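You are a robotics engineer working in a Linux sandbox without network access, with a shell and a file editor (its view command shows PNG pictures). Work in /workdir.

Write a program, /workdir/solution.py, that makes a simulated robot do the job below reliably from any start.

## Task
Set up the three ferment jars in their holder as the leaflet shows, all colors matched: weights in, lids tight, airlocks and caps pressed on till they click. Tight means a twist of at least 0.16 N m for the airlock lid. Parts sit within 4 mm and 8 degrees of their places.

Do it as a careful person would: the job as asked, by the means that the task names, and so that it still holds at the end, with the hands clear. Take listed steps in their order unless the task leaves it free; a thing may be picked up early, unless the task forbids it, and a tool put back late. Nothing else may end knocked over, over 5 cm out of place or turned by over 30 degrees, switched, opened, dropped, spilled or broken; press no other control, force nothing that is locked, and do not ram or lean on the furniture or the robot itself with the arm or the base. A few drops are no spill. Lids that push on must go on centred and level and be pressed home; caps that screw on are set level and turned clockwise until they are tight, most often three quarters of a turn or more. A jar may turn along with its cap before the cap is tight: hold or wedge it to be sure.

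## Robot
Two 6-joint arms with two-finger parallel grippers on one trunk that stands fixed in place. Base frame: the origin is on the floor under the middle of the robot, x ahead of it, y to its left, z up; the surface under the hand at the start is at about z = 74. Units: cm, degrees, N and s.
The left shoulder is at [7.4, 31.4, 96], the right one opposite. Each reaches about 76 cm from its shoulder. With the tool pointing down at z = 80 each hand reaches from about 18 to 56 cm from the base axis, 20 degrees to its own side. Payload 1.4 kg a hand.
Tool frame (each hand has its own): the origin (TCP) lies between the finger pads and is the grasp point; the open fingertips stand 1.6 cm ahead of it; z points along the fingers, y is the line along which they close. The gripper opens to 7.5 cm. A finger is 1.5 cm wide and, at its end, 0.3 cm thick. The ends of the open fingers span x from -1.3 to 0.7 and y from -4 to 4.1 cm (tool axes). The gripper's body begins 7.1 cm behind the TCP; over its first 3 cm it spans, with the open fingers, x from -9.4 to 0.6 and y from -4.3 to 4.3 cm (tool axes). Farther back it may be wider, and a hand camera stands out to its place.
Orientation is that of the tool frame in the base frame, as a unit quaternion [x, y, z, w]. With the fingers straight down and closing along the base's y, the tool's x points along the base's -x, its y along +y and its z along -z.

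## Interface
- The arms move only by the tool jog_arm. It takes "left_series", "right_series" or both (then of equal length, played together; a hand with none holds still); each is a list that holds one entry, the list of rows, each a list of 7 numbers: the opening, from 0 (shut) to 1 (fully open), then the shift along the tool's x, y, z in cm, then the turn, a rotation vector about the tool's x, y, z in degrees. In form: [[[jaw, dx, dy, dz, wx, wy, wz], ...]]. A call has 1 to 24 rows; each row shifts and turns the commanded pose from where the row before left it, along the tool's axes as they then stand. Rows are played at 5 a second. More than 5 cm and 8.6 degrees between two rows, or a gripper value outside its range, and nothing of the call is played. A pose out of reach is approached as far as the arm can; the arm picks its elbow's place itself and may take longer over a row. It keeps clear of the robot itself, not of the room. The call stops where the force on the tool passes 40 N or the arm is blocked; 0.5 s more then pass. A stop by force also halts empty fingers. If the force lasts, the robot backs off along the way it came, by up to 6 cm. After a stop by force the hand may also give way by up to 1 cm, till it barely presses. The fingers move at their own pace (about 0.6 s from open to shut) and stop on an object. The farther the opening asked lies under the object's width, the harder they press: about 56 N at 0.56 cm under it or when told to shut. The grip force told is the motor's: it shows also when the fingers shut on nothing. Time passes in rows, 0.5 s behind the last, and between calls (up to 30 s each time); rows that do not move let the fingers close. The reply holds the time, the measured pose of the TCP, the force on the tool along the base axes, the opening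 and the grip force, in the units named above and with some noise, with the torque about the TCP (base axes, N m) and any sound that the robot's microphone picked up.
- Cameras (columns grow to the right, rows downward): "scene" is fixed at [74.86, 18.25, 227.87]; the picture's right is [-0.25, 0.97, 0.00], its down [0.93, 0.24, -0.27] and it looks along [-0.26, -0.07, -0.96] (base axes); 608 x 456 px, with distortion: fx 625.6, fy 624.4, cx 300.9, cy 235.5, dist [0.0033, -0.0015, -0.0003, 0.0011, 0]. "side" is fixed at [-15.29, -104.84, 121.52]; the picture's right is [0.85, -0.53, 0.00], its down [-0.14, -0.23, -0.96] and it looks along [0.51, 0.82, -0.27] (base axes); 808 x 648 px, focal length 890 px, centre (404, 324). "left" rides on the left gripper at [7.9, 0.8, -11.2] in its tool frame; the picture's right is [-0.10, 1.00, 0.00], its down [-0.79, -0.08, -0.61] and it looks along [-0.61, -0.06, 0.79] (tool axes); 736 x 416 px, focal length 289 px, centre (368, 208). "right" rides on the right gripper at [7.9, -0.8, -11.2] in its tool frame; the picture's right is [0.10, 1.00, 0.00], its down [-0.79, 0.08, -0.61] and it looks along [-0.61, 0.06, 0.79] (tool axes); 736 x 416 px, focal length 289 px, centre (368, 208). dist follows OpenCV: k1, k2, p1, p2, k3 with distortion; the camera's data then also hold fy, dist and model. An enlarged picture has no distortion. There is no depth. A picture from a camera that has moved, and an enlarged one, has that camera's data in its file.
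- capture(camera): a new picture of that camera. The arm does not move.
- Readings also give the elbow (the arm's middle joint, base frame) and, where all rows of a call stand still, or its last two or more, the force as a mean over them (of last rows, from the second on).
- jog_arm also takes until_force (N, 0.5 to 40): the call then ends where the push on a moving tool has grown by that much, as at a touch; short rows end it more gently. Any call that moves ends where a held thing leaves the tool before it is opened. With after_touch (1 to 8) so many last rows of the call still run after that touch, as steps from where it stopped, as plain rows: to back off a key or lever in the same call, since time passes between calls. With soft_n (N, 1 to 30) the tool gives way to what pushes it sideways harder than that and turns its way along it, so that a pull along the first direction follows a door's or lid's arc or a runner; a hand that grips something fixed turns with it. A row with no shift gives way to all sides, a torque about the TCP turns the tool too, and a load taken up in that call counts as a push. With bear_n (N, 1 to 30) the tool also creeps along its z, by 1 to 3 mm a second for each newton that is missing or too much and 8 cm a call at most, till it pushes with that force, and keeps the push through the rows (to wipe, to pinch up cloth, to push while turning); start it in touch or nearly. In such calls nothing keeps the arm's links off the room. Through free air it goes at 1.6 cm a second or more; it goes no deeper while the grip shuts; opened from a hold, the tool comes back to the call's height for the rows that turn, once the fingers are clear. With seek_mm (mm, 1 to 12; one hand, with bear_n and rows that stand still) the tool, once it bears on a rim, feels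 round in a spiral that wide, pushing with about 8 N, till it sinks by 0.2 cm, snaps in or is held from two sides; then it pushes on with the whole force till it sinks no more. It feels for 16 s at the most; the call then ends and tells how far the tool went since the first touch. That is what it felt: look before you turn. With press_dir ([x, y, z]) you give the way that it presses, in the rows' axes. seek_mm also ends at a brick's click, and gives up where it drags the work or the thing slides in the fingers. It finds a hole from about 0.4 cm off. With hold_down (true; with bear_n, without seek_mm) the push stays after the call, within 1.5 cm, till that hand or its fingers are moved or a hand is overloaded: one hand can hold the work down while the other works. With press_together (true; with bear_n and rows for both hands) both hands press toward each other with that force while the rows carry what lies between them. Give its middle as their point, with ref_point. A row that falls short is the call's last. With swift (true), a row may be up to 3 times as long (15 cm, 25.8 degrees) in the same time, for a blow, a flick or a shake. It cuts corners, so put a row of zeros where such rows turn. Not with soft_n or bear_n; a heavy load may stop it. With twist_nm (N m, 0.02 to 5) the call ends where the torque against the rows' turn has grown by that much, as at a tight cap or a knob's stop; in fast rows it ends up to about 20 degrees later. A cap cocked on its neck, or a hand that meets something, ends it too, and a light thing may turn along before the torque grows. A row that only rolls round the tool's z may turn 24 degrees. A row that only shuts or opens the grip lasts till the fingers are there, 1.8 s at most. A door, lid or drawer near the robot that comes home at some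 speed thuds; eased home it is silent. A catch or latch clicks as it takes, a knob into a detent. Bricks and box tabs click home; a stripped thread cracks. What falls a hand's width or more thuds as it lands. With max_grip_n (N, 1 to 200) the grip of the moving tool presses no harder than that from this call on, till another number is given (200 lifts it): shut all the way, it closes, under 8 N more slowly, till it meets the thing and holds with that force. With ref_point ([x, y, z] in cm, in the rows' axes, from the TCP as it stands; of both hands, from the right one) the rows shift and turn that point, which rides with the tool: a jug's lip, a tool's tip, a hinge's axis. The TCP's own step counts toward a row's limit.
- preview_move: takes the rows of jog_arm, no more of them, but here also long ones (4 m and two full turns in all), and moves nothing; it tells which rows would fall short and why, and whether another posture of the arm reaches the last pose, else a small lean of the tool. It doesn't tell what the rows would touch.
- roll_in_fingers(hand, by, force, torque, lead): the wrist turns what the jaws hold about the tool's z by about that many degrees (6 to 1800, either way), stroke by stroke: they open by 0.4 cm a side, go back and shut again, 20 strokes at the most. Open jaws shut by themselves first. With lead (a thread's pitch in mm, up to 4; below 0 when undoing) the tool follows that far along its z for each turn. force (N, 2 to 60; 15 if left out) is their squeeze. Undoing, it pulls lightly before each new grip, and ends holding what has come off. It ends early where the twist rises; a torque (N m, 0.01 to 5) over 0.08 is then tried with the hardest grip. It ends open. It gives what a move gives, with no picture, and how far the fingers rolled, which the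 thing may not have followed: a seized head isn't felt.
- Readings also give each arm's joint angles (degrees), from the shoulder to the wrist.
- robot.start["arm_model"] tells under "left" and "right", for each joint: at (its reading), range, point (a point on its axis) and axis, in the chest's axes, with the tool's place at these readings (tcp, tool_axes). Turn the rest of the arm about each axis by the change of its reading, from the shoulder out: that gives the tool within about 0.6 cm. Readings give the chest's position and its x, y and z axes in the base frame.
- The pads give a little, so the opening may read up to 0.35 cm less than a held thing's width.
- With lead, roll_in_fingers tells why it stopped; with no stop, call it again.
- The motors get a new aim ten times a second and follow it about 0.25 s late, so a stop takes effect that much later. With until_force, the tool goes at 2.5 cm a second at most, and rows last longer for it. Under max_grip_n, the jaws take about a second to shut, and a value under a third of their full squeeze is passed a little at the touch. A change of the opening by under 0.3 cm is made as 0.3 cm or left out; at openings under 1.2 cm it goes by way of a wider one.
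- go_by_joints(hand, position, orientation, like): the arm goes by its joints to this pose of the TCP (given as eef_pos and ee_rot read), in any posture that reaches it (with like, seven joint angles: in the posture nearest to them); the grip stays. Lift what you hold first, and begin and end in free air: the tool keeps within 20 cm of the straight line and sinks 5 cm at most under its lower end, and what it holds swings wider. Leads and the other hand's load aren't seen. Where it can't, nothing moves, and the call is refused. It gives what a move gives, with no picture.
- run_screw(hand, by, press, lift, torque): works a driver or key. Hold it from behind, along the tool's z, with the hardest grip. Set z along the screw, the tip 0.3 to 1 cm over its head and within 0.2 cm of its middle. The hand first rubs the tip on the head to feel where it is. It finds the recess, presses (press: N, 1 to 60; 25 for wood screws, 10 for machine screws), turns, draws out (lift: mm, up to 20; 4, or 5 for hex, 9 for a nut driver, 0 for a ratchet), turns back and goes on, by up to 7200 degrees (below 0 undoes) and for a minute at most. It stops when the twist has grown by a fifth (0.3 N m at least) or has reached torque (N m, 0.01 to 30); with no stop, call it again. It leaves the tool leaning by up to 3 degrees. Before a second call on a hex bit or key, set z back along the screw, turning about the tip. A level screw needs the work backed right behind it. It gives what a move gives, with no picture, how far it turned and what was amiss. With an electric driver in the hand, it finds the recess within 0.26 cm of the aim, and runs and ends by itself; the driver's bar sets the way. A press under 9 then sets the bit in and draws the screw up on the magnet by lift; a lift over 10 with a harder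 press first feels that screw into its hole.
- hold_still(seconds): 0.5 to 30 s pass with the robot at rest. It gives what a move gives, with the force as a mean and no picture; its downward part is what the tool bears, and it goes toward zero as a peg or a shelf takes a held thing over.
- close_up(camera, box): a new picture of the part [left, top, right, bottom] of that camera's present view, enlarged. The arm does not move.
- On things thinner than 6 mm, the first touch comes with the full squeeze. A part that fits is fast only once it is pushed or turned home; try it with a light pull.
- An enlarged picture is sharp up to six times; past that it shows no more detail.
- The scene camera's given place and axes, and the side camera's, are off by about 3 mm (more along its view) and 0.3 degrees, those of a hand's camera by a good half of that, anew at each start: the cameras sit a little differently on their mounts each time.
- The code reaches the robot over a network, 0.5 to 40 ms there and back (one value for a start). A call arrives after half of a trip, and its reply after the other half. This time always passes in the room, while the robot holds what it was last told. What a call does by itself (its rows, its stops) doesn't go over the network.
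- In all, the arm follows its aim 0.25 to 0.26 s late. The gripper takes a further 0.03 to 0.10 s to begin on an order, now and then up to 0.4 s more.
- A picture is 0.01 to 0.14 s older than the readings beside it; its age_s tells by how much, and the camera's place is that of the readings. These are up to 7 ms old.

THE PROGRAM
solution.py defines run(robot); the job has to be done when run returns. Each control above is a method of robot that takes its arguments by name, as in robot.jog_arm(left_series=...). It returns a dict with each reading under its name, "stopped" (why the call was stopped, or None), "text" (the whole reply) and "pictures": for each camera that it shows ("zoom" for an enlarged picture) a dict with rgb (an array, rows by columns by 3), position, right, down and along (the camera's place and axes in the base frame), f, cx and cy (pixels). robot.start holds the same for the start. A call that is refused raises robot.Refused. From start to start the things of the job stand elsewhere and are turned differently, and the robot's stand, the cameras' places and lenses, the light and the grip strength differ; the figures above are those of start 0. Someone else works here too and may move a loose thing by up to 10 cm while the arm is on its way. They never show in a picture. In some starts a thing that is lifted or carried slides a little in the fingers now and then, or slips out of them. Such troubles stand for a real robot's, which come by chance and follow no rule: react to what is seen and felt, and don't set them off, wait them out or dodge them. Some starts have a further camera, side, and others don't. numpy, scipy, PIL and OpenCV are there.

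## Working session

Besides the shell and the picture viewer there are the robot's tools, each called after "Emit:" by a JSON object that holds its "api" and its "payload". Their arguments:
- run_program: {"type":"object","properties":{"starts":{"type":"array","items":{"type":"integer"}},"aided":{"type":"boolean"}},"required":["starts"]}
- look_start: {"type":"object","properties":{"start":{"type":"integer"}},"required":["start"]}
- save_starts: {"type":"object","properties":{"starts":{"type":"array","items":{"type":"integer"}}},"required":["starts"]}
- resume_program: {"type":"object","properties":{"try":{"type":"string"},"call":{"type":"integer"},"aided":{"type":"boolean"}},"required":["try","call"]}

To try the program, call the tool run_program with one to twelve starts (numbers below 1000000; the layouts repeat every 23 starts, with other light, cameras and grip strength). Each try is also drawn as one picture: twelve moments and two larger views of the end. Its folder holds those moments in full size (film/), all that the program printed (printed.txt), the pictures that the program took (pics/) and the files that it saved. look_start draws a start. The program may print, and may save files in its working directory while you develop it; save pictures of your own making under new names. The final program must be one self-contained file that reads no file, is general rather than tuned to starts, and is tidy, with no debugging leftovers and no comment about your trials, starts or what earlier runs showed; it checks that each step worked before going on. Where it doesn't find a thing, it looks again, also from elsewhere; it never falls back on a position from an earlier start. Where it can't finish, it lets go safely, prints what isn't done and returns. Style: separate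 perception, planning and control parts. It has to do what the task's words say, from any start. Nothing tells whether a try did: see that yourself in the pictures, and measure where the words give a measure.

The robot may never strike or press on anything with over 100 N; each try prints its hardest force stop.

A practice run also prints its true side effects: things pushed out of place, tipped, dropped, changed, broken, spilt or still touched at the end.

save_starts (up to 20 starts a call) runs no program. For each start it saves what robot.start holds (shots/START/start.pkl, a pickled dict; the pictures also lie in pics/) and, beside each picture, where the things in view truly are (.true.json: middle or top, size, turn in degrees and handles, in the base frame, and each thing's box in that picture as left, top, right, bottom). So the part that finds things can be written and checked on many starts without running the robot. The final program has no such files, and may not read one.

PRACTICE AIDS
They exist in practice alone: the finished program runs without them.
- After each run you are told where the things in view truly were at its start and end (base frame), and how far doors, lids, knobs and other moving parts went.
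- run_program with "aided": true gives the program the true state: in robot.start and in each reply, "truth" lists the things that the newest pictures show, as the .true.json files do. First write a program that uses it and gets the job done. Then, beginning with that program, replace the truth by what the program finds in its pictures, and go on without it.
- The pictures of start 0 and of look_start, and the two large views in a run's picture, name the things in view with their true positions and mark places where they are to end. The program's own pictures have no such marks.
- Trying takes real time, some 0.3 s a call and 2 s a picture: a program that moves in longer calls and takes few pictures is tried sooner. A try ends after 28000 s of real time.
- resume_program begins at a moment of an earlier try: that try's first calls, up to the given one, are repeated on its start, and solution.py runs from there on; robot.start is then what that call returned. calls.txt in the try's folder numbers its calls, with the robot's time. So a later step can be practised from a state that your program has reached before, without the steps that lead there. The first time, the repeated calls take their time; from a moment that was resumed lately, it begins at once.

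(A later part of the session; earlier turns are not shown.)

View /workdir/tmp/t_lid.png

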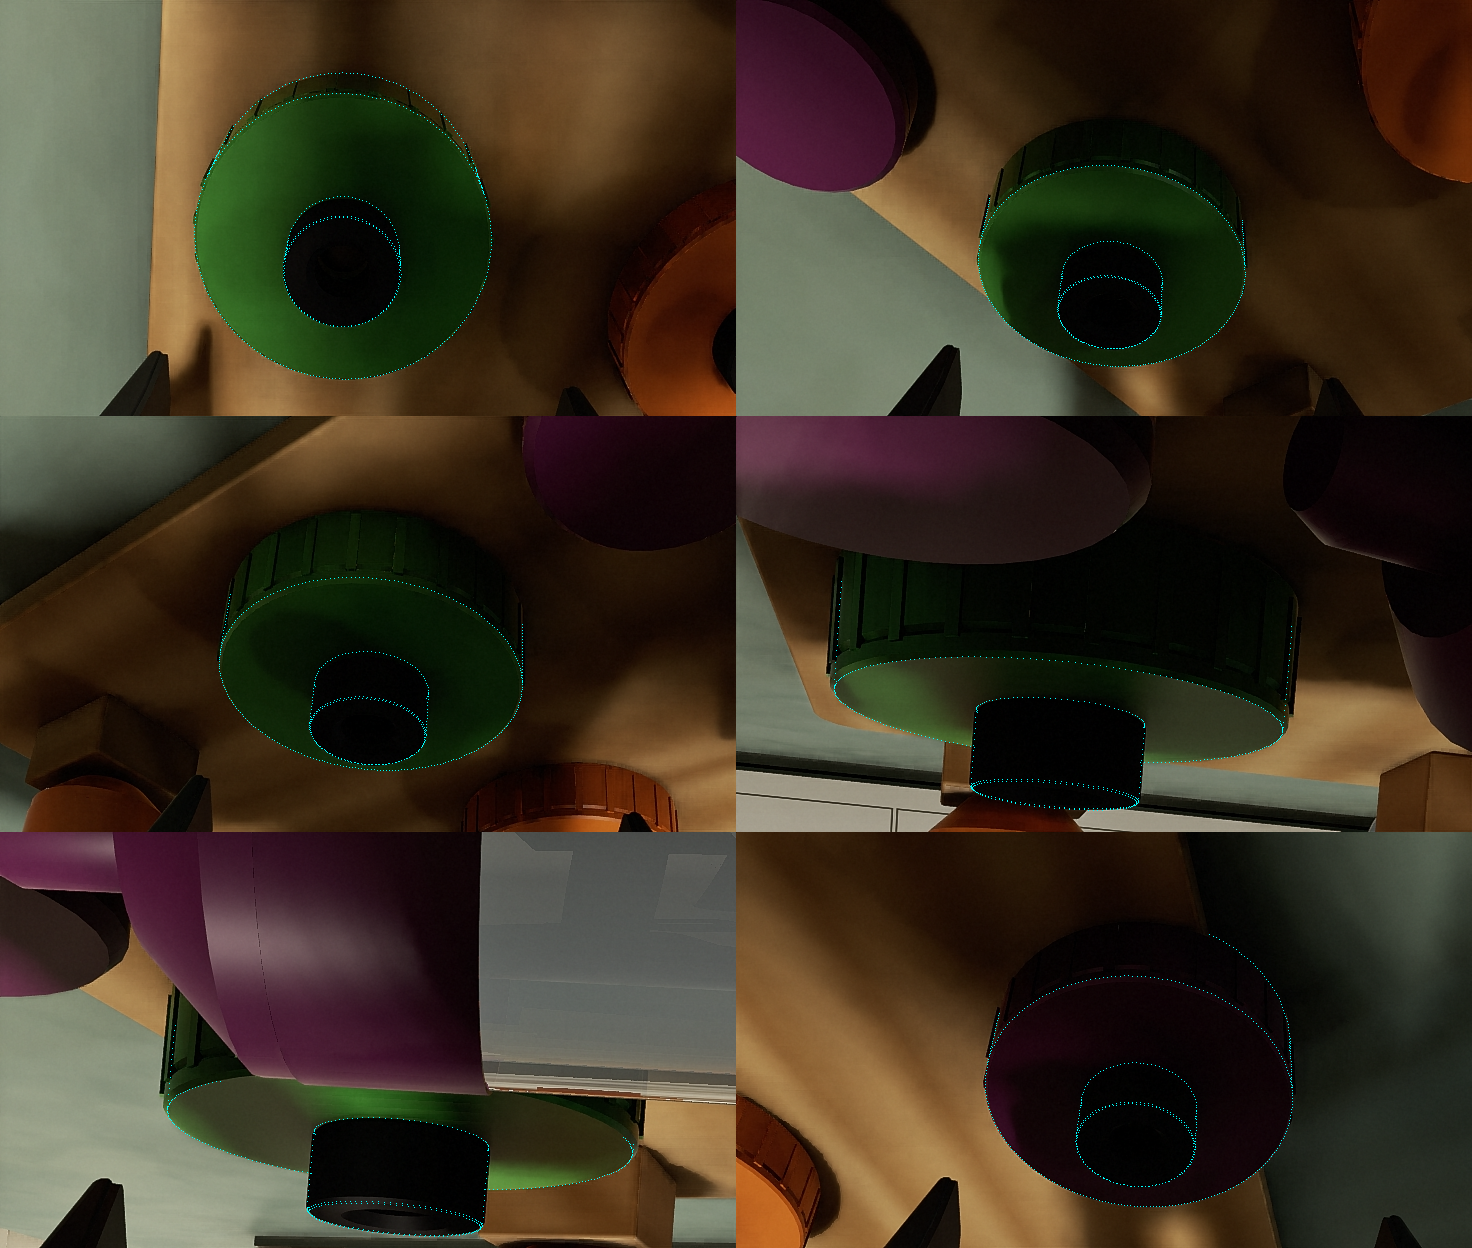

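View /workdir/tmp/t_jar.png

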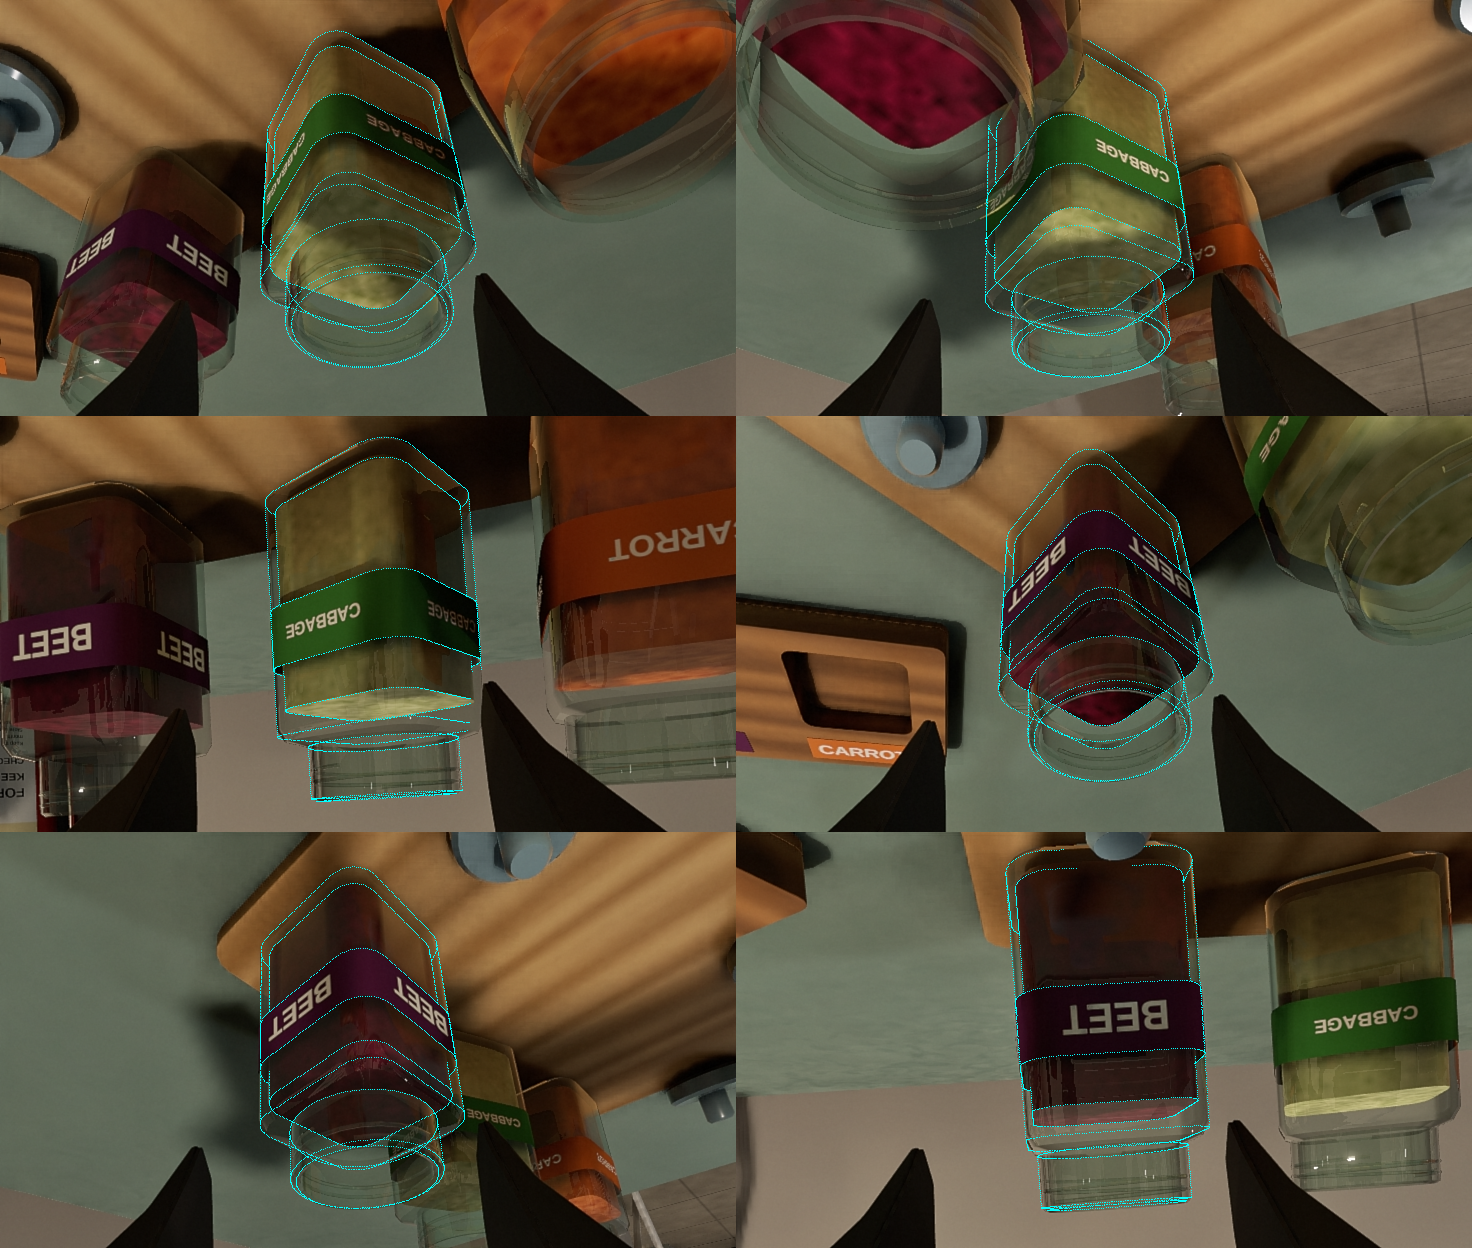

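```bash
cd /workdir && cat build.sh && wc -l src/*.py && cat src/a_head.py src/b_shapes.py
```

```text
cd /workdir; cat src/*.py > lib.py
   90 src/a_head.py
  298 src/b_shapes.py
  204 src/c_vision.py
  209 src/d_detect.py
  420 src/e_model.py
  163 src/f_plan.py
  210 src/f_tasks.py
  166 src/g_control.py
  158 src/h_skills.py
   30 src/i_job.py
 1948 total
"""Sets up three ferment jars in their holder: jars, weights, lids, airlocks, caps.

Lengths are in cm and forces in N. A pose is a 4x4 matrix, in the base frame unless named otherwise.
"""
import functools
import itertools
from typing import NamedTuple

import cv2
import numpy as np
from scipy.optimize import least_squares
from scipy.spatial import ConvexHull
from scipy.spatial.transform import Rotation

UP = np.array([0.0, 0.0, 1.0])
DEG = np.pi / 180


# ======================================================================================
# Geometry
# ======================================================================================

def unit(v):
    v = np.asarray(v, float)
    return v / (np.sqrt((v * v).sum(-1, keepdims=True)) + 1e-12)


def rot(vector):
    return cv2.Rodrigues(np.asarray(vector, float))[0]


def rotvec(matrix):
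    return Rotation.from_matrix(matrix[:3, :3]).as_rotvec()


def pose(position=(0, 0, 0), rotation=None):
    T = np.eye(4)
    T[:3, 3] = position
    if rotation is not None:
        T[:3, :3] = rotation
    return T


def inv(T):
    return pose(-T[:3, :3].T @ T[:3, 3], T[:3, :3].T)


def apply(T, points):
    return np.asarray(points, float) @ T[:3, :3].T + T[:3, 3]


def shifted(T, shift):
    return pose(T[:3, 3] + shift, T[:3, :3])


def turned(T, vector, about):
    """T turned by a rotation vector about a point."""
    R = rot(vector)
    return pose(about + R @ (T[:3, 3] - about), R @ T[:3, :3])


def difference(A, B):
    """Shift and rotation vector that lead from pose B to pose A."""
    return np.r_[A[:3, 3] - B[:3, 3], rotvec(A[:3, :3] @ B[:3, :3].T)]


def stepped(T, step):
    return pose(T[:3, 3] + step[:3], rot(step[3:]) @ T[:3, :3])


def turn_between(a, b):
    """The shortest rotation vector that takes direction a to direction b."""
    axis = np.cross(unit(a), unit(b))
    return unit(axis) * np.arctan2(np.linalg.norm(axis), unit(a) @ unit(b))


def angle_between(a, b):
    return np.arccos(np.clip(unit(a) @ unit(b), -1, 1))


def wrap(angle, period=2 * np.pi):
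    return (angle + period / 2) % period - period / 2


def heading(v):
    return np.arctan2(v[1], v[0])


def level(angle):
    return np.array([np.cos(angle), np.sin(angle), 0.0])


# ======================================================================================
# Shapes of the parts and of the gripper
# ======================================================================================

def section(z, half, corner, normals):
    """Points of a rounded square (a circle if corner == half) that face these directions."""
    n = np.c_[np.cos(normals), np.sin(normals)]
    return np.c_[(half - corner) * np.sign(n) + corner * n, np.full(len(n), z)]


def outline(z, half, corner=None, count=48):
    angles = (np.arange(count) + 0.5) * 2 * np.pi / count
    return section(z, half, half if corner is None else corner, angles)


def rectangle(z, half_x, half_y, corner):
    points = outline(z, half_y, corner, 16)
    points[:, 0] += np.sign(points[:, 0]) * (half_x - half_y)
    return points


def box(low, high):
    return np.array(list(itertools.product(*zip(low, high))), float)


class Convex:
    """The convex hull of some points."""

    def __init__(self, points):
        self.points = np.asarray(points, float)
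        planes = np.unique(ConvexHull(self.points).equations.round(5), axis=0)
        self.normals, self.offsets = planes[:, :3], planes[:, 3]
        self.centre = self.points.mean(0)
        self.radius = np.linalg.norm(self.points - self.centre, axis=1).max()

    def distance(self, points):
        """A lower bound of the distance from the hull, negative inside."""
        return (self.normals @ points.T + self.offsets[:, None]).max(0)

    def hides(self, eye, points, margin):
        """Which points have the hull, grown by margin, between themselves and the eye."""
        rays, towards = points - eye, self.centre - eye
        hidden = (rays @ towards) ** 2 > (towards @ towards - (self.radius + 0.5) ** 2) * (rays * rays).sum(1)
        if hidden.any():
            start = self.normals @ eye + self.offsets - margin
            slope = self.normals @ rays[hidden].T + 1e-9
            t = -start[:, None] / slope
            hidden[hidden] = np.where(slope < 0, t, 0).max(0) < np.where(slope > 0, t, 1).min(0).clip(max=1)
        return hidden


def along_line(line, weight, spacing):
    """Rows of point, tangent and weight, evenly spaced along a polyline."""
    steps = np.diff(line, axis=0)
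    lengths = np.sqrt((steps * steps).sum(1))
    along = np.cumsum(lengths) - lengths
    count = max(1, int(lengths.sum() / spacing))
    at = (np.arange(count) + 0.5) * lengths.sum() / count
    index = np.searchsorted(along, at) - 1
    tangents = steps[index] / lengths[index, None]
    return np.column_stack([line[index] + tangents * (at - along[index])[:, None], tangents, np.full(count, weight)])


class Shape:
    """A rigid body: the edges that a camera can see on it, and the room that it takes up."""

    def __init__(self):
        self.curves = []      # (closed polyline, weight)
        self.walls = []       # (lower rim, upper rim, normals, weight): they show as silhouettes
        self.opaque = []
        self.hulls = []
        self.paints = []      # (points, paint): convex regions of one colour

    def extent(self):
        return np.vstack([hull.points for hull in self.hulls])

    def corners(self):
        return box(self.extent.min(0), self.extent.max(0))

    def radius(self):
        return np.abs(self.extent[:, :2]).max()

    def reach(self):
        return np.linalg.norm(self.extent, axis=1).max()

    def middle(self):
        return np.array([0, 0, self.extent[:, 2].max() / 2])

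    def skin(self):
        return np.vstack([surface_points(hull, 0.45) for hull in self.hulls])

    def coat(self):
        """Points on the surfaces that bear the thing's own colour."""
        return np.vstack([surface_points(Convex(points), 0.6) for points, paint in self.paints if paint == 'own'])

    def covers(self):
        """The convex regions whose colours could be taken for those of another thing."""
        return [hull.points for hull in self.opaque] if self.walls else [points for points, _ in self.paints]

    def curve(self, points, weight=1.0):
        self.curves.append((np.asarray(points, float), weight))

    def solid(self, points, opaque=True):
        self.hulls.append(Convex(points))
        if opaque:
            self.opaque.append(self.hulls[-1])

    def loft(self, sections, weight=1.0, opaque=True, paint=None, creases=None):
        """Adds a convex stack of sections, each (z, half width[, corner radius]). creases weighs their rims."""
        sections = [(s[0], s[1], s[-1]) for s in sections]
        for s, clarity in zip(sections, creases or itertools.repeat(weight)):
            self.curve(outline(*s), clarity)
        angles = (np.arange(360) + 0.5) * DEG
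        rims = [section(*s, angles) for s in sections]
        around = np.c_[-np.sin(angles), np.cos(angles), np.zeros(360)]
        self.walls += [(low, high, np.cross(around, high - low), weight) for low, high in zip(rims, rims[1:])]
        self.solid(np.vstack([outline(*s, count=24) for s in sections]), opaque)
        if paint:
            self.paints.append((self.hulls[-1].points, paint))

    @functools.cache
    def creases(self, spacing):
        return np.vstack([along_line(np.vstack([line, line[:1]]), weight, spacing) for line, weight in self.curves])

    def edges(self, eye, spacing):
        """Points, tangents and weights along the edges as seen from eye, in the shape's frame."""
        rows = [self.creases(spacing)]
        for low, high, normals, weight in self.walls:
            facing = (normals * (eye - low)).sum(1) > 0
            rows += [along_line(np.array([low[i], high[i]]), weight, spacing) for i in np.flatnonzero(facing != np.roll(facing, 1))]
        rows = np.vstack(rows)
        rows = rows[~self.hides(eye, rows[:, :3], -0.02)]
        return rows[:, :3], rows[:, 3:6], rows[:, 6]

    def hides(self, eye, points, margin):
        hidden = np.zeros(len(points), bool)
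        for hull in self.opaque:
            hidden |= hull.hides(eye, points, margin)
        return hidden


class Group:
    """Things that are fixed to each other, as one shape in the frame of the first."""

    def __init__(self, things):
        self.members = [(thing.shape, inv(things[0].T) @ thing.T) for thing in things]

    def edges(self, eye, spacing):
        found = []
        for shape, T in self.members:
            points, tangents, weights = shape.edges(apply(inv(T), eye), spacing)
            points, seen = apply(T, points), np.ones(len(points), bool)
            for other, O in self.members:
                if O is not T:
                    seen &= ~other.hides(apply(inv(O), eye), apply(inv(O), points), 0.03)
            found.append((points[seen], tangents[seen] @ T[:3, :3].T, weights[seen]))
        return [np.concatenate(column) for column in zip(*found)]


TABLE = 74.0
TRAY_HEIGHT = 0.8
HOLDER_SIZE = (29.0, 11.0, 1.8)
POCKET_PITCH, POCKET_OFFSET, POCKET_FLOOR, POCKET_HALF = 9.6, 1.2, 0.4, 3.0
LABEL_OFFSET = -3.9
BOARD_SIZES = {'holder': HOLDER_SIZE, 'jar tray': (20.0, 26.0, TRAY_HEIGHT), 'parts tray': (22.0, 26.0, TRAY_HEIGHT)}
STANDS, STAND_SEAT = ((8, -9), (8, 0), (8, 9)), 1.2


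def holder_shape(floor=POCKET_FLOOR, half=POCKET_HALF, pitch=POCKET_PITCH, off=POCKET_OFFSET, corner=0.7, lab=LABEL_OFFSET, lx=3.1, ly=1.0, oc=0.8):
    shape = Shape()
    x, y, top = HOLDER_SIZE[0] / 2, HOLDER_SIZE[1] / 2, HOLDER_SIZE[2]
    shape.curve(rectangle(top, x, y, oc))
    shape.curve(rectangle(0, x, y, oc), 0.3)
    for k in (-1, 0, 1):
        shape.curve(outline(top, half, corner) + (k * pitch, off, 0))
        shape.curve(outline(floor, half, corner) + (k * pitch, off, 0), 0.3)
        shape.curve(rectangle(top, lx, ly, 0.01) + (k * pitch, lab, 0), 1.5)
        shape.paints.append((shape.curves[-1][0], 'label'))
    shape.solid(box((-x + 0.3, -y, 0), (x - 0.3, off - half, top)))
    shape.solid(box((-x + 0.3, off + half, 0), (x - 0.3, y, top)))
    for left, right in ((-x, -pitch - half), (-pitch + half, -half), (half, pitch - half), (pitch + half, x)):
        shape.solid(box((left, -y + 0.3, 0), (right, y - 0.3, top)))
    return shape


def lid_shape(r=2.9, h=1.6, g=1.1, top=2.6, ch=0.1, gc=0.1, hole=0.6):
    shape = Shape()
    shape.loft([(0, r), (h - ch, r), (h, r - ch)], paint='own')
    shape.loft([(h, g), (top - gc, g), (top, g - gc)], paint='black', creases=(1, 0.5, 0.5))
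    shape.curve(outline(top, hole), 0.3)
    return shape


def cap_shape(r=1.95, h=1.35, ch=0.15, cw=0.15):
    shape = Shape()
    shape.loft([(0, r), (h - ch, r), (h, r - cw)], paint='own')
    return shape


def weight_shape(r=2.1, h=1.2, ch=0.2, lc=0.2, k=0.7, top=2.9, kc=0.2):
    shape = Shape()
    shape.loft([(0, r - lc), (lc, r), (h - ch, r), (h, r - ch)], paint='own')
    shape.loft([(h, k), (top - kc, k), (top, k - kc)], paint='own')
    return shape


def airlock_shape(tip=0.35, taper=0.35, stem=0.5, sl=1.3, sh=0.85, cone=2.1, base=3.6, r=1.62, rt=1.6, top=7.0, bell=0.9, bt=5.6, bc=0.25):
    shape = Shape()
    shape.loft([(base, rt), (top, rt)], 0.7, paint='clear', creases=(0, 0.7))
    shape.loft([(0, tip), (taper, stem), (sl, stem)], paint='own', creases=(1, 0.3, 1))
    shape.loft([(sl, sh), (cone, r), (base, r)], paint='own')
    return shape


def jar_shape(half=2.93, corner=0.9, b0=4.0, b1=6.0, c0=0.5, c1=7.55, ch=2.62, cc=0.65, sh=8.2, neck=2.6, n0=8.75, inner=2.35, top=10.8, gh=2.9, g0=0.2):
    shape = Shape()
    shape.loft([(b0, half, corner), (b1, half, corner)], 1.5, paint='own')
    shape.loft([(c0, ch, cc), (c1, ch, cc)], 0.8)
    shape.paints.append((np.vstack([outline(z, ch, cc, 16) for z in (b0, c1)]), 'own'))
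    shape.loft([(g0, gh, corner), (sh, gh, corner)], 0.4, opaque=False, creases=(0.2, 0.1))
    shape.loft([(n0, neck), (top - 0.1, neck)], 0.7, opaque=False, creases=(0.2, 0.3))
    shape.hulls.pop()
    for k in range(8):
        angles = (k + np.array([0, 0.5, 1])) * np.pi / 4
        shape.solid([r * level(a) + z * UP for r in (inner + 0.1, neck) for a in angles for z in (sh, top)], False)
    shape.curve(outline(top, inner), 0.2)
    return shape


def tray_shape(half_x, half_y, stands=()):
    shape = Shape()
    shape.curve(rectangle(TRAY_HEIGHT, half_x, half_y, 1.0))
    shape.curve(rectangle(0, half_x, half_y, 1.0), 0.3)
    shape.solid(np.vstack([rectangle(z, half_x, half_y, 1.0) for z in (0, TRAY_HEIGHT)]))
    for x, y in stands:
        shape.curve(rectangle(2.4, 1.3, 1.3, 0.01) + (x, y, 0), 0.5)
        shape.curve(outline(2.4, 0.55) + (x, y, 0))
        shape.solid(box((x - 1.3, y - 1.3, TRAY_HEIGHT), (x + 1.3, y + 1.3, 2.4)))
        shape.paints.append((shape.hulls[-1].points, 'wood'))
    return shape


def leaflet_shape():
    """The leaflet on its easel. Its foot runs along y, and it leans back towards x."""
    shape = Shape()
    shape.solid([(x, y, z) for x, z in ((0, 0), (15, 26), (20, 0)) for y in (-21, 21)])
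    shape.curve([(0, -21, 0.1), (0, 21, 0.1), (15, 21, 26), (15, -21, 26)])
    shape.paints.append((box((0, -21, 0), (1, 21, 1)) @ [[14, 0, 24.3], [0, 1, 0], [0, 0, 0]] + (0.9, 0, 1.6), 'print'))
    return shape


@functools.lru_cache(64)
def gripper_shape(width):
    """The hand in its tool frame, with the fingers that far apart."""
    shape = Shape()
    tip = [(0.7, 1.6, 0, 0.25), (-0.9, 1.6, 0, 0.25), (0.7, -2.0, 0.1, 0.9), (-4.5, -2.0, 0.1, 0.9)]
    root = tip[2:] + [(-9.6, -4.4, 0.2, 1.6), (-9.6, -5.6, 0.2, 2.3), (0.7, -5.6, 0.2, 2.4), (0.7, -7.1, 0.2, 2.4)]
    for side in (-1, 1):
        for piece in (tip, root):
            shape.solid([(x, side * (width / 2 + y), z) for x, z, *faces in piece for y in faces])
    shape.solid(box((-9.4, -4.3, -9.5), (0.7, 4.3, -6.4)))
    shape.solid(box((-9.0, -2.9, -20.0), (-1.5, 2.9, -9.5)))
    return shape


def finger_outline(width, x0=0.7, z0=1.55, t0=0.17, t1=0.85, t2=2.25, z1=-2.0, z2=-5.4, xi=-0.9, i0=0.0, i1=0.3, rail=-6.4):
    """The lines of the fingers that stand out against the background in the hand's own camera."""
    shape = Shape()
    for side in (-1, 1):
        outer = [(x0, t0, z0), (x0, t1, z1), (x0, t2, z2)]
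        inner = [(x0, i0, z0), (xi, i0, z0), (-7.0, i1, -3.6)]
        for line in (outer, inner):
            points = [(x, side * (width / 2 + y), z) for x, y, z in line]
            shape.curve(points + points[-2:0:-1], 0.5)
    shape.curve([(x0, -3.0, rail), (x0, 0.0, rail)], 0.5)
    return shape


def surface_points(hull, spacing):
    """Points all over a convex hull, about spacing apart."""
    points = []
    for a, b, c in hull.points[ConvexHull(hull.points).simplices]:
        n = int(max(np.linalg.norm(b - a), np.linalg.norm(c - a), np.linalg.norm(c - b)) / spacing * 2) + 1
        i, j = np.triu_indices(n + 1)
        points.append(a + np.outer(i, b - a) / n + np.outer(n - j, c - a) / n)
    points = np.vstack(points)
    points = points[np.argsort(-np.linalg.norm(points - hull.centre, axis=1))]
    return points[np.unique(np.round(points / spacing) @ (1, 1e3, 1e6), return_index=True)[1]]
```

```bash
cd /workdir && cat src/c_vision.py
```

```text
# ======================================================================================
# Perception: pictures and the fit of a shape to their edges
# ======================================================================================

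class View:
    """A picture with its camera. blockers lists (shape, pose) of what may hide things in it."""

    def __init__(self, picture, camera=None, blockers=()):
        self.rgb = picture['rgb']
        self.size = self.rgb.shape[1::-1]
        self.focal = np.array([picture['f'], picture.get('fy', picture['f'])], float)
        self.centre = np.array([picture['cx'], picture['cy']], float) - 0.5
        if camera is None:
            u, _, vt = np.linalg.svd(np.column_stack([picture[k] for k in ('right', 'down', 'along')]))
            camera = pose(picture['position'], u @ vt)
        self.camera = camera
        self.blockers = list(blockers)
        self._features = {}

    @property
    def eye(self):
        return self.camera[:3, 3]

    def depth(self, points):
        return (points - self.eye) @ self.camera[:3, 2]

    def project(self, points):
        R = self.camera[:3, :3]
        x, y, z = R.T @ np.reshape(points, (-1, 3)).T - (self.eye @ R)[:, None]
        z = np.maximum(z, 0.1)
        pixels = np.stack([x / z * self.focal[0] + self.centre[0], y / z * self.focal[1] + self.centre[1]], -1)
        return pixels.reshape(np.shape(points)[:-1] + (2,))

    def rays(self, pixels):
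        flat = (np.asarray(pixels, float) - self.centre) / self.focal
        return unit(np.concatenate([flat, np.ones_like(flat[..., :1])], -1) @ self.camera[:3, :3].T)

    def on_plane(self, pixels, z):
        rays = self.rays(pixels)
        return self.eye + rays * (z - self.eye[2]) / np.minimum(rays[..., 2:], -1e-3)

    def scale(self, point):
        """Pixels per cm at that point."""
        return self.focal[0] / max(self.depth(point), 1.0)

    def shows(self, points, border=2, margin=0.15):
        pixels = self.project(points)
        seen = ((pixels > border) & (pixels < np.array(self.size) - 1 - border)).all(-1) & (self.depth(points) > 2)
        rays = unit(points - self.eye)
        for shape, T in self.blockers:
            towards = T[:3, 3] - self.eye
            if ((rays @ towards) ** 2 > towards @ towards - (shape.reach + 0.5) ** 2).any():
                seen &= ~shape.hides(-towards @ T[:3, :3], (points - T[:3, 3]) @ T[:3, :3], margin)
        return seen

    def features(self, blur):
        """Brightness and two colour ratios, all logarithmic, so that shade changes only the first."""
        blur = round(blur, 1)
        if blur not in self._features:
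            r, g, b = np.log(cv2.GaussianBlur(self.rgb.astype(np.float32), (0, 0), blur) + 18).transpose(2, 0, 1)
            self._features[blur] = np.dstack([(r + g + b) / 3 * 0.6, (r - g) * 1.6, (g - b) * 1.2])
        return self._features[blur]


def sample(image, pixels):
    pixels = pixels.astype(np.float32)
    return cv2.remap(image, pixels[..., 0], pixels[..., 1], cv2.INTER_LINEAR, borderMode=cv2.BORDER_REPLICATE)


def seen_edges(view, shape, T, spacing):
    """The visible edge points of a shape, with their pixels, normals in the picture and weights."""
    points, tangents, weights = shape.edges(apply(inv(T), view.eye), spacing)
    points, tangents = apply(T, points), tangents @ T[:3, :3].T
    seen = view.shows(points)
    points, tangents, weights = points[seen], tangents[seen], weights[seen]
    pixels = view.project(points)
    run = view.project(points + 0.01 * tangents) - pixels
    length = np.linalg.norm(run, axis=1) * 100 * view.depth(points) / view.focal[0]
    return points, pixels, unit(run) @ [[0, 1], [-1, 0]], weights * np.minimum(length, 1)


def edge_profiles(view, pixels, normals, reach, step):
    """How much of an edge there is along each normal, within reach steps of the pixel."""
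    offsets = np.arange(-reach - 1, reach + 2) * step
    image = view.features(max(0.7, 0.7 * step))
    line = pixels[:, None] + offsets[None, :, None] * normals[:, None]
    aside = (normals @ [[0, 1], [-1, 0]])[:, None] * 1.5 * step
    values = sum(sample(image, line + k * aside) for k in (-1, 0, 1)) / 3
    return offsets[1:-1], np.linalg.norm(values[:, 2:] - values[:, :-2], axis=-1)


def edge_peaks(offsets, strength):
    """The local maxima of the profiles: their exact offsets and a saturating measure of their height."""
    before, here, after = strength[:, :-2], strength[:, 1:-1], strength[:, 2:]
    peak = (here >= before) & (here > after)
    shift = 0.5 * (before - after) / np.minimum(before - 2 * here + after, -1e-6)
    at = offsets[1:-1] + np.where(peak, shift, 0) * (offsets[1] - offsets[0])
    return at, peak * here ** 2 / (here ** 2 + 0.08 ** 2)


def pixel_jacobian(view, points, normals, centre):
    """How far each point moves along its normal for a small shift and turn about centre."""
    R = view.camera[:3, :3]
    local = (points - view.eye) @ R
    n = normals * view.focal / local[:, 2:]
    direction = np.c_[n, -(n * local[:, :2]).sum(1) / local[:, 2]] @ R.T
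    return np.c_[direction, np.cross(points - centre, direction)]


def spread(shift, turn, axes=None):
    """The information matrix of a pose known to these standard deviations (cm, degrees) along axes."""
    axes = np.eye(3) if axes is None else axes
    frame = np.kron(np.eye(2), axes)
    deviation = np.r_[np.broadcast_to(shift, 3), np.broadcast_to(turn, 3) * DEG]
    return frame @ np.diag(deviation ** -2.0) @ frame.T


class Fit:
    """A fitted pose, what the picture alone tells of it, and how much of the outline was found."""

    def __init__(self, T, information=np.zeros((6, 6)), score=0.0, length=0.0, surprise=0.0):
        self.T, self.information, self.score, self.length, self.surprise = T, information, score, length, surprise
        self.merit = score - 0.004 * surprise


class EdgeMatch:
    """The edges that one picture has near those of a shape, looked for at a sharpness of width cm."""

    def __init__(self, view, shape, T, width, spacing):
        self.view, self.spacing = view, spacing
        points, self.pixels, self.normals, self.weights = seen_edges(view, shape, T, spacing)
        self.local = apply(inv(T), points)
        scale = view.scale(T[:3, 3])
        self.width = max(width * scale, 0.8)
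        self.noise = max(self.width, 0.03 * scale) ** 2 * max(1.0, 1.0 / spacing)
        if len(points):
            step = max(0.64, 0.012 * scale, self.width / 3)
            reach = int(3 * self.width / step) + 2
            self.at, self.height = edge_peaks(*edge_profiles(view, self.pixels, self.normals, reach, step))

    def pull(self, T):
        """The information that these edges give on the pose, their pull on it, and the length of them found."""
        points = apply(T, self.local)
        gaps = self.at - ((self.view.project(points) - self.pixels) * self.normals).sum(1)[:, None]
        match = self.height * np.exp(-0.5 * (gaps / self.width) ** 2)
        total = match.sum(1)
        J = pixel_jacobian(self.view, points, self.normals, T[:3, 3])
        weighted = J.T * self.weights * total / (total + 0.15) / self.noise
        return weighted @ J, weighted @ ((match * gaps).sum(1) / (total + 1e-9)), self.weights @ match.max(1) * self.spacing


def fit_pose(views, shape, start, information, mean=None, slack=0.3, spacing=0.2):
    """Moves the shape from start, by about slack cm at the most, till its edges lie on the pictures'."""
    T, mean = start, start if mean is None else mean
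    finest = max(0.8 / max(view.scale(T[:3, 3]) for view in views), 0.015)
    count = int(np.clip(np.log(slack / finest) / np.log(1.6), 1, 8)) + 1
    for width in np.geomspace(max(slack, finest), finest, count):
        matches = [match for match in (EdgeMatch(view, shape, T, width, spacing) for view in views) if len(match.local) >= 8]
        if not matches:
            return Fit(T)
        for _ in range(4):
            measured, pull, found = (sum(terms) for terms in zip(*(match.pull(T) for match in matches)))
            T = stepped(T, np.linalg.solve(measured + information, pull + information @ difference(mean, T)))
    length = sum(match.weights.sum() for match in matches) * spacing
    off = difference(T, mean)
    return Fit(T, measured, found / length, length, off @ information @ off)


def transport(offset):
    """Takes a small shift and turn about one point to the same motion about a point offset from it."""
    A = np.eye(6)
    A[:3, 3:] = np.cross(np.eye(3), offset).T
    return A


def search_pose(views, shape, mean, information, spacing=0.2, tries=3, count=1500):
    """Fits the shape from the most promising of many poses drawn from what is known of it."""
    draws = np.random.default_rng(0).normal(size=(count, 6)) @ np.linalg.cholesky(np.linalg.inv(information)).T
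    draws = np.vstack([np.zeros(6), 1.3 * draws])
    turns = Rotation.from_rotvec(draws[:, 3:]).as_matrix().transpose(0, 2, 1)
    promise, shifts, slack = 0, [], 0
    for view in views:
        points, pixels, normals, weights = seen_edges(view, shape, mean, 2 * spacing)
        if len(points) < 8:
            continue
        pick = np.linspace(0, len(points) - 1, min(len(points), 60 + 100 // len(views))).astype(int)
        at = view.project((points[pick] - mean[:3, 3]) @ turns + (mean[:3, 3] + draws[:, :3])[:, None])
        scale = view.scale(mean[:3, 3])
        shifts.append(((at - pixels[pick]) * normals[pick]).sum(-1) / scale)
        step = float(np.clip(shifts[-1].std() / 7, max(1 / scale, 0.05), max(1.5 / scale, 0.3)))
        image, across = view.features(0.8 * step * scale), normals[pick] * step * scale
        change = ((sample(image, at + across) - sample(image, at - across)) ** 2).sum(-1)
        promise = promise + change / (change + 0.15 ** 2) @ weights[pick] * len(points) / len(pick)
        slack = max(slack, 1.5 * step)
    if not shifts:
        return Fit(mean)
    shifts, starts = np.hstack(shifts), []
    for i in np.argsort(-promise)[:60]:
        if len(starts) < tries and all(np.abs(shifts[i] - shifts[j]).mean() > slack for j in starts):
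            starts.append(i)
    fits = [fit_pose(views, shape, stepped(mean, draws[i]), information, mean, slack, spacing) for i in starts]
    return max(fits, key=lambda fit: fit.merit)
```

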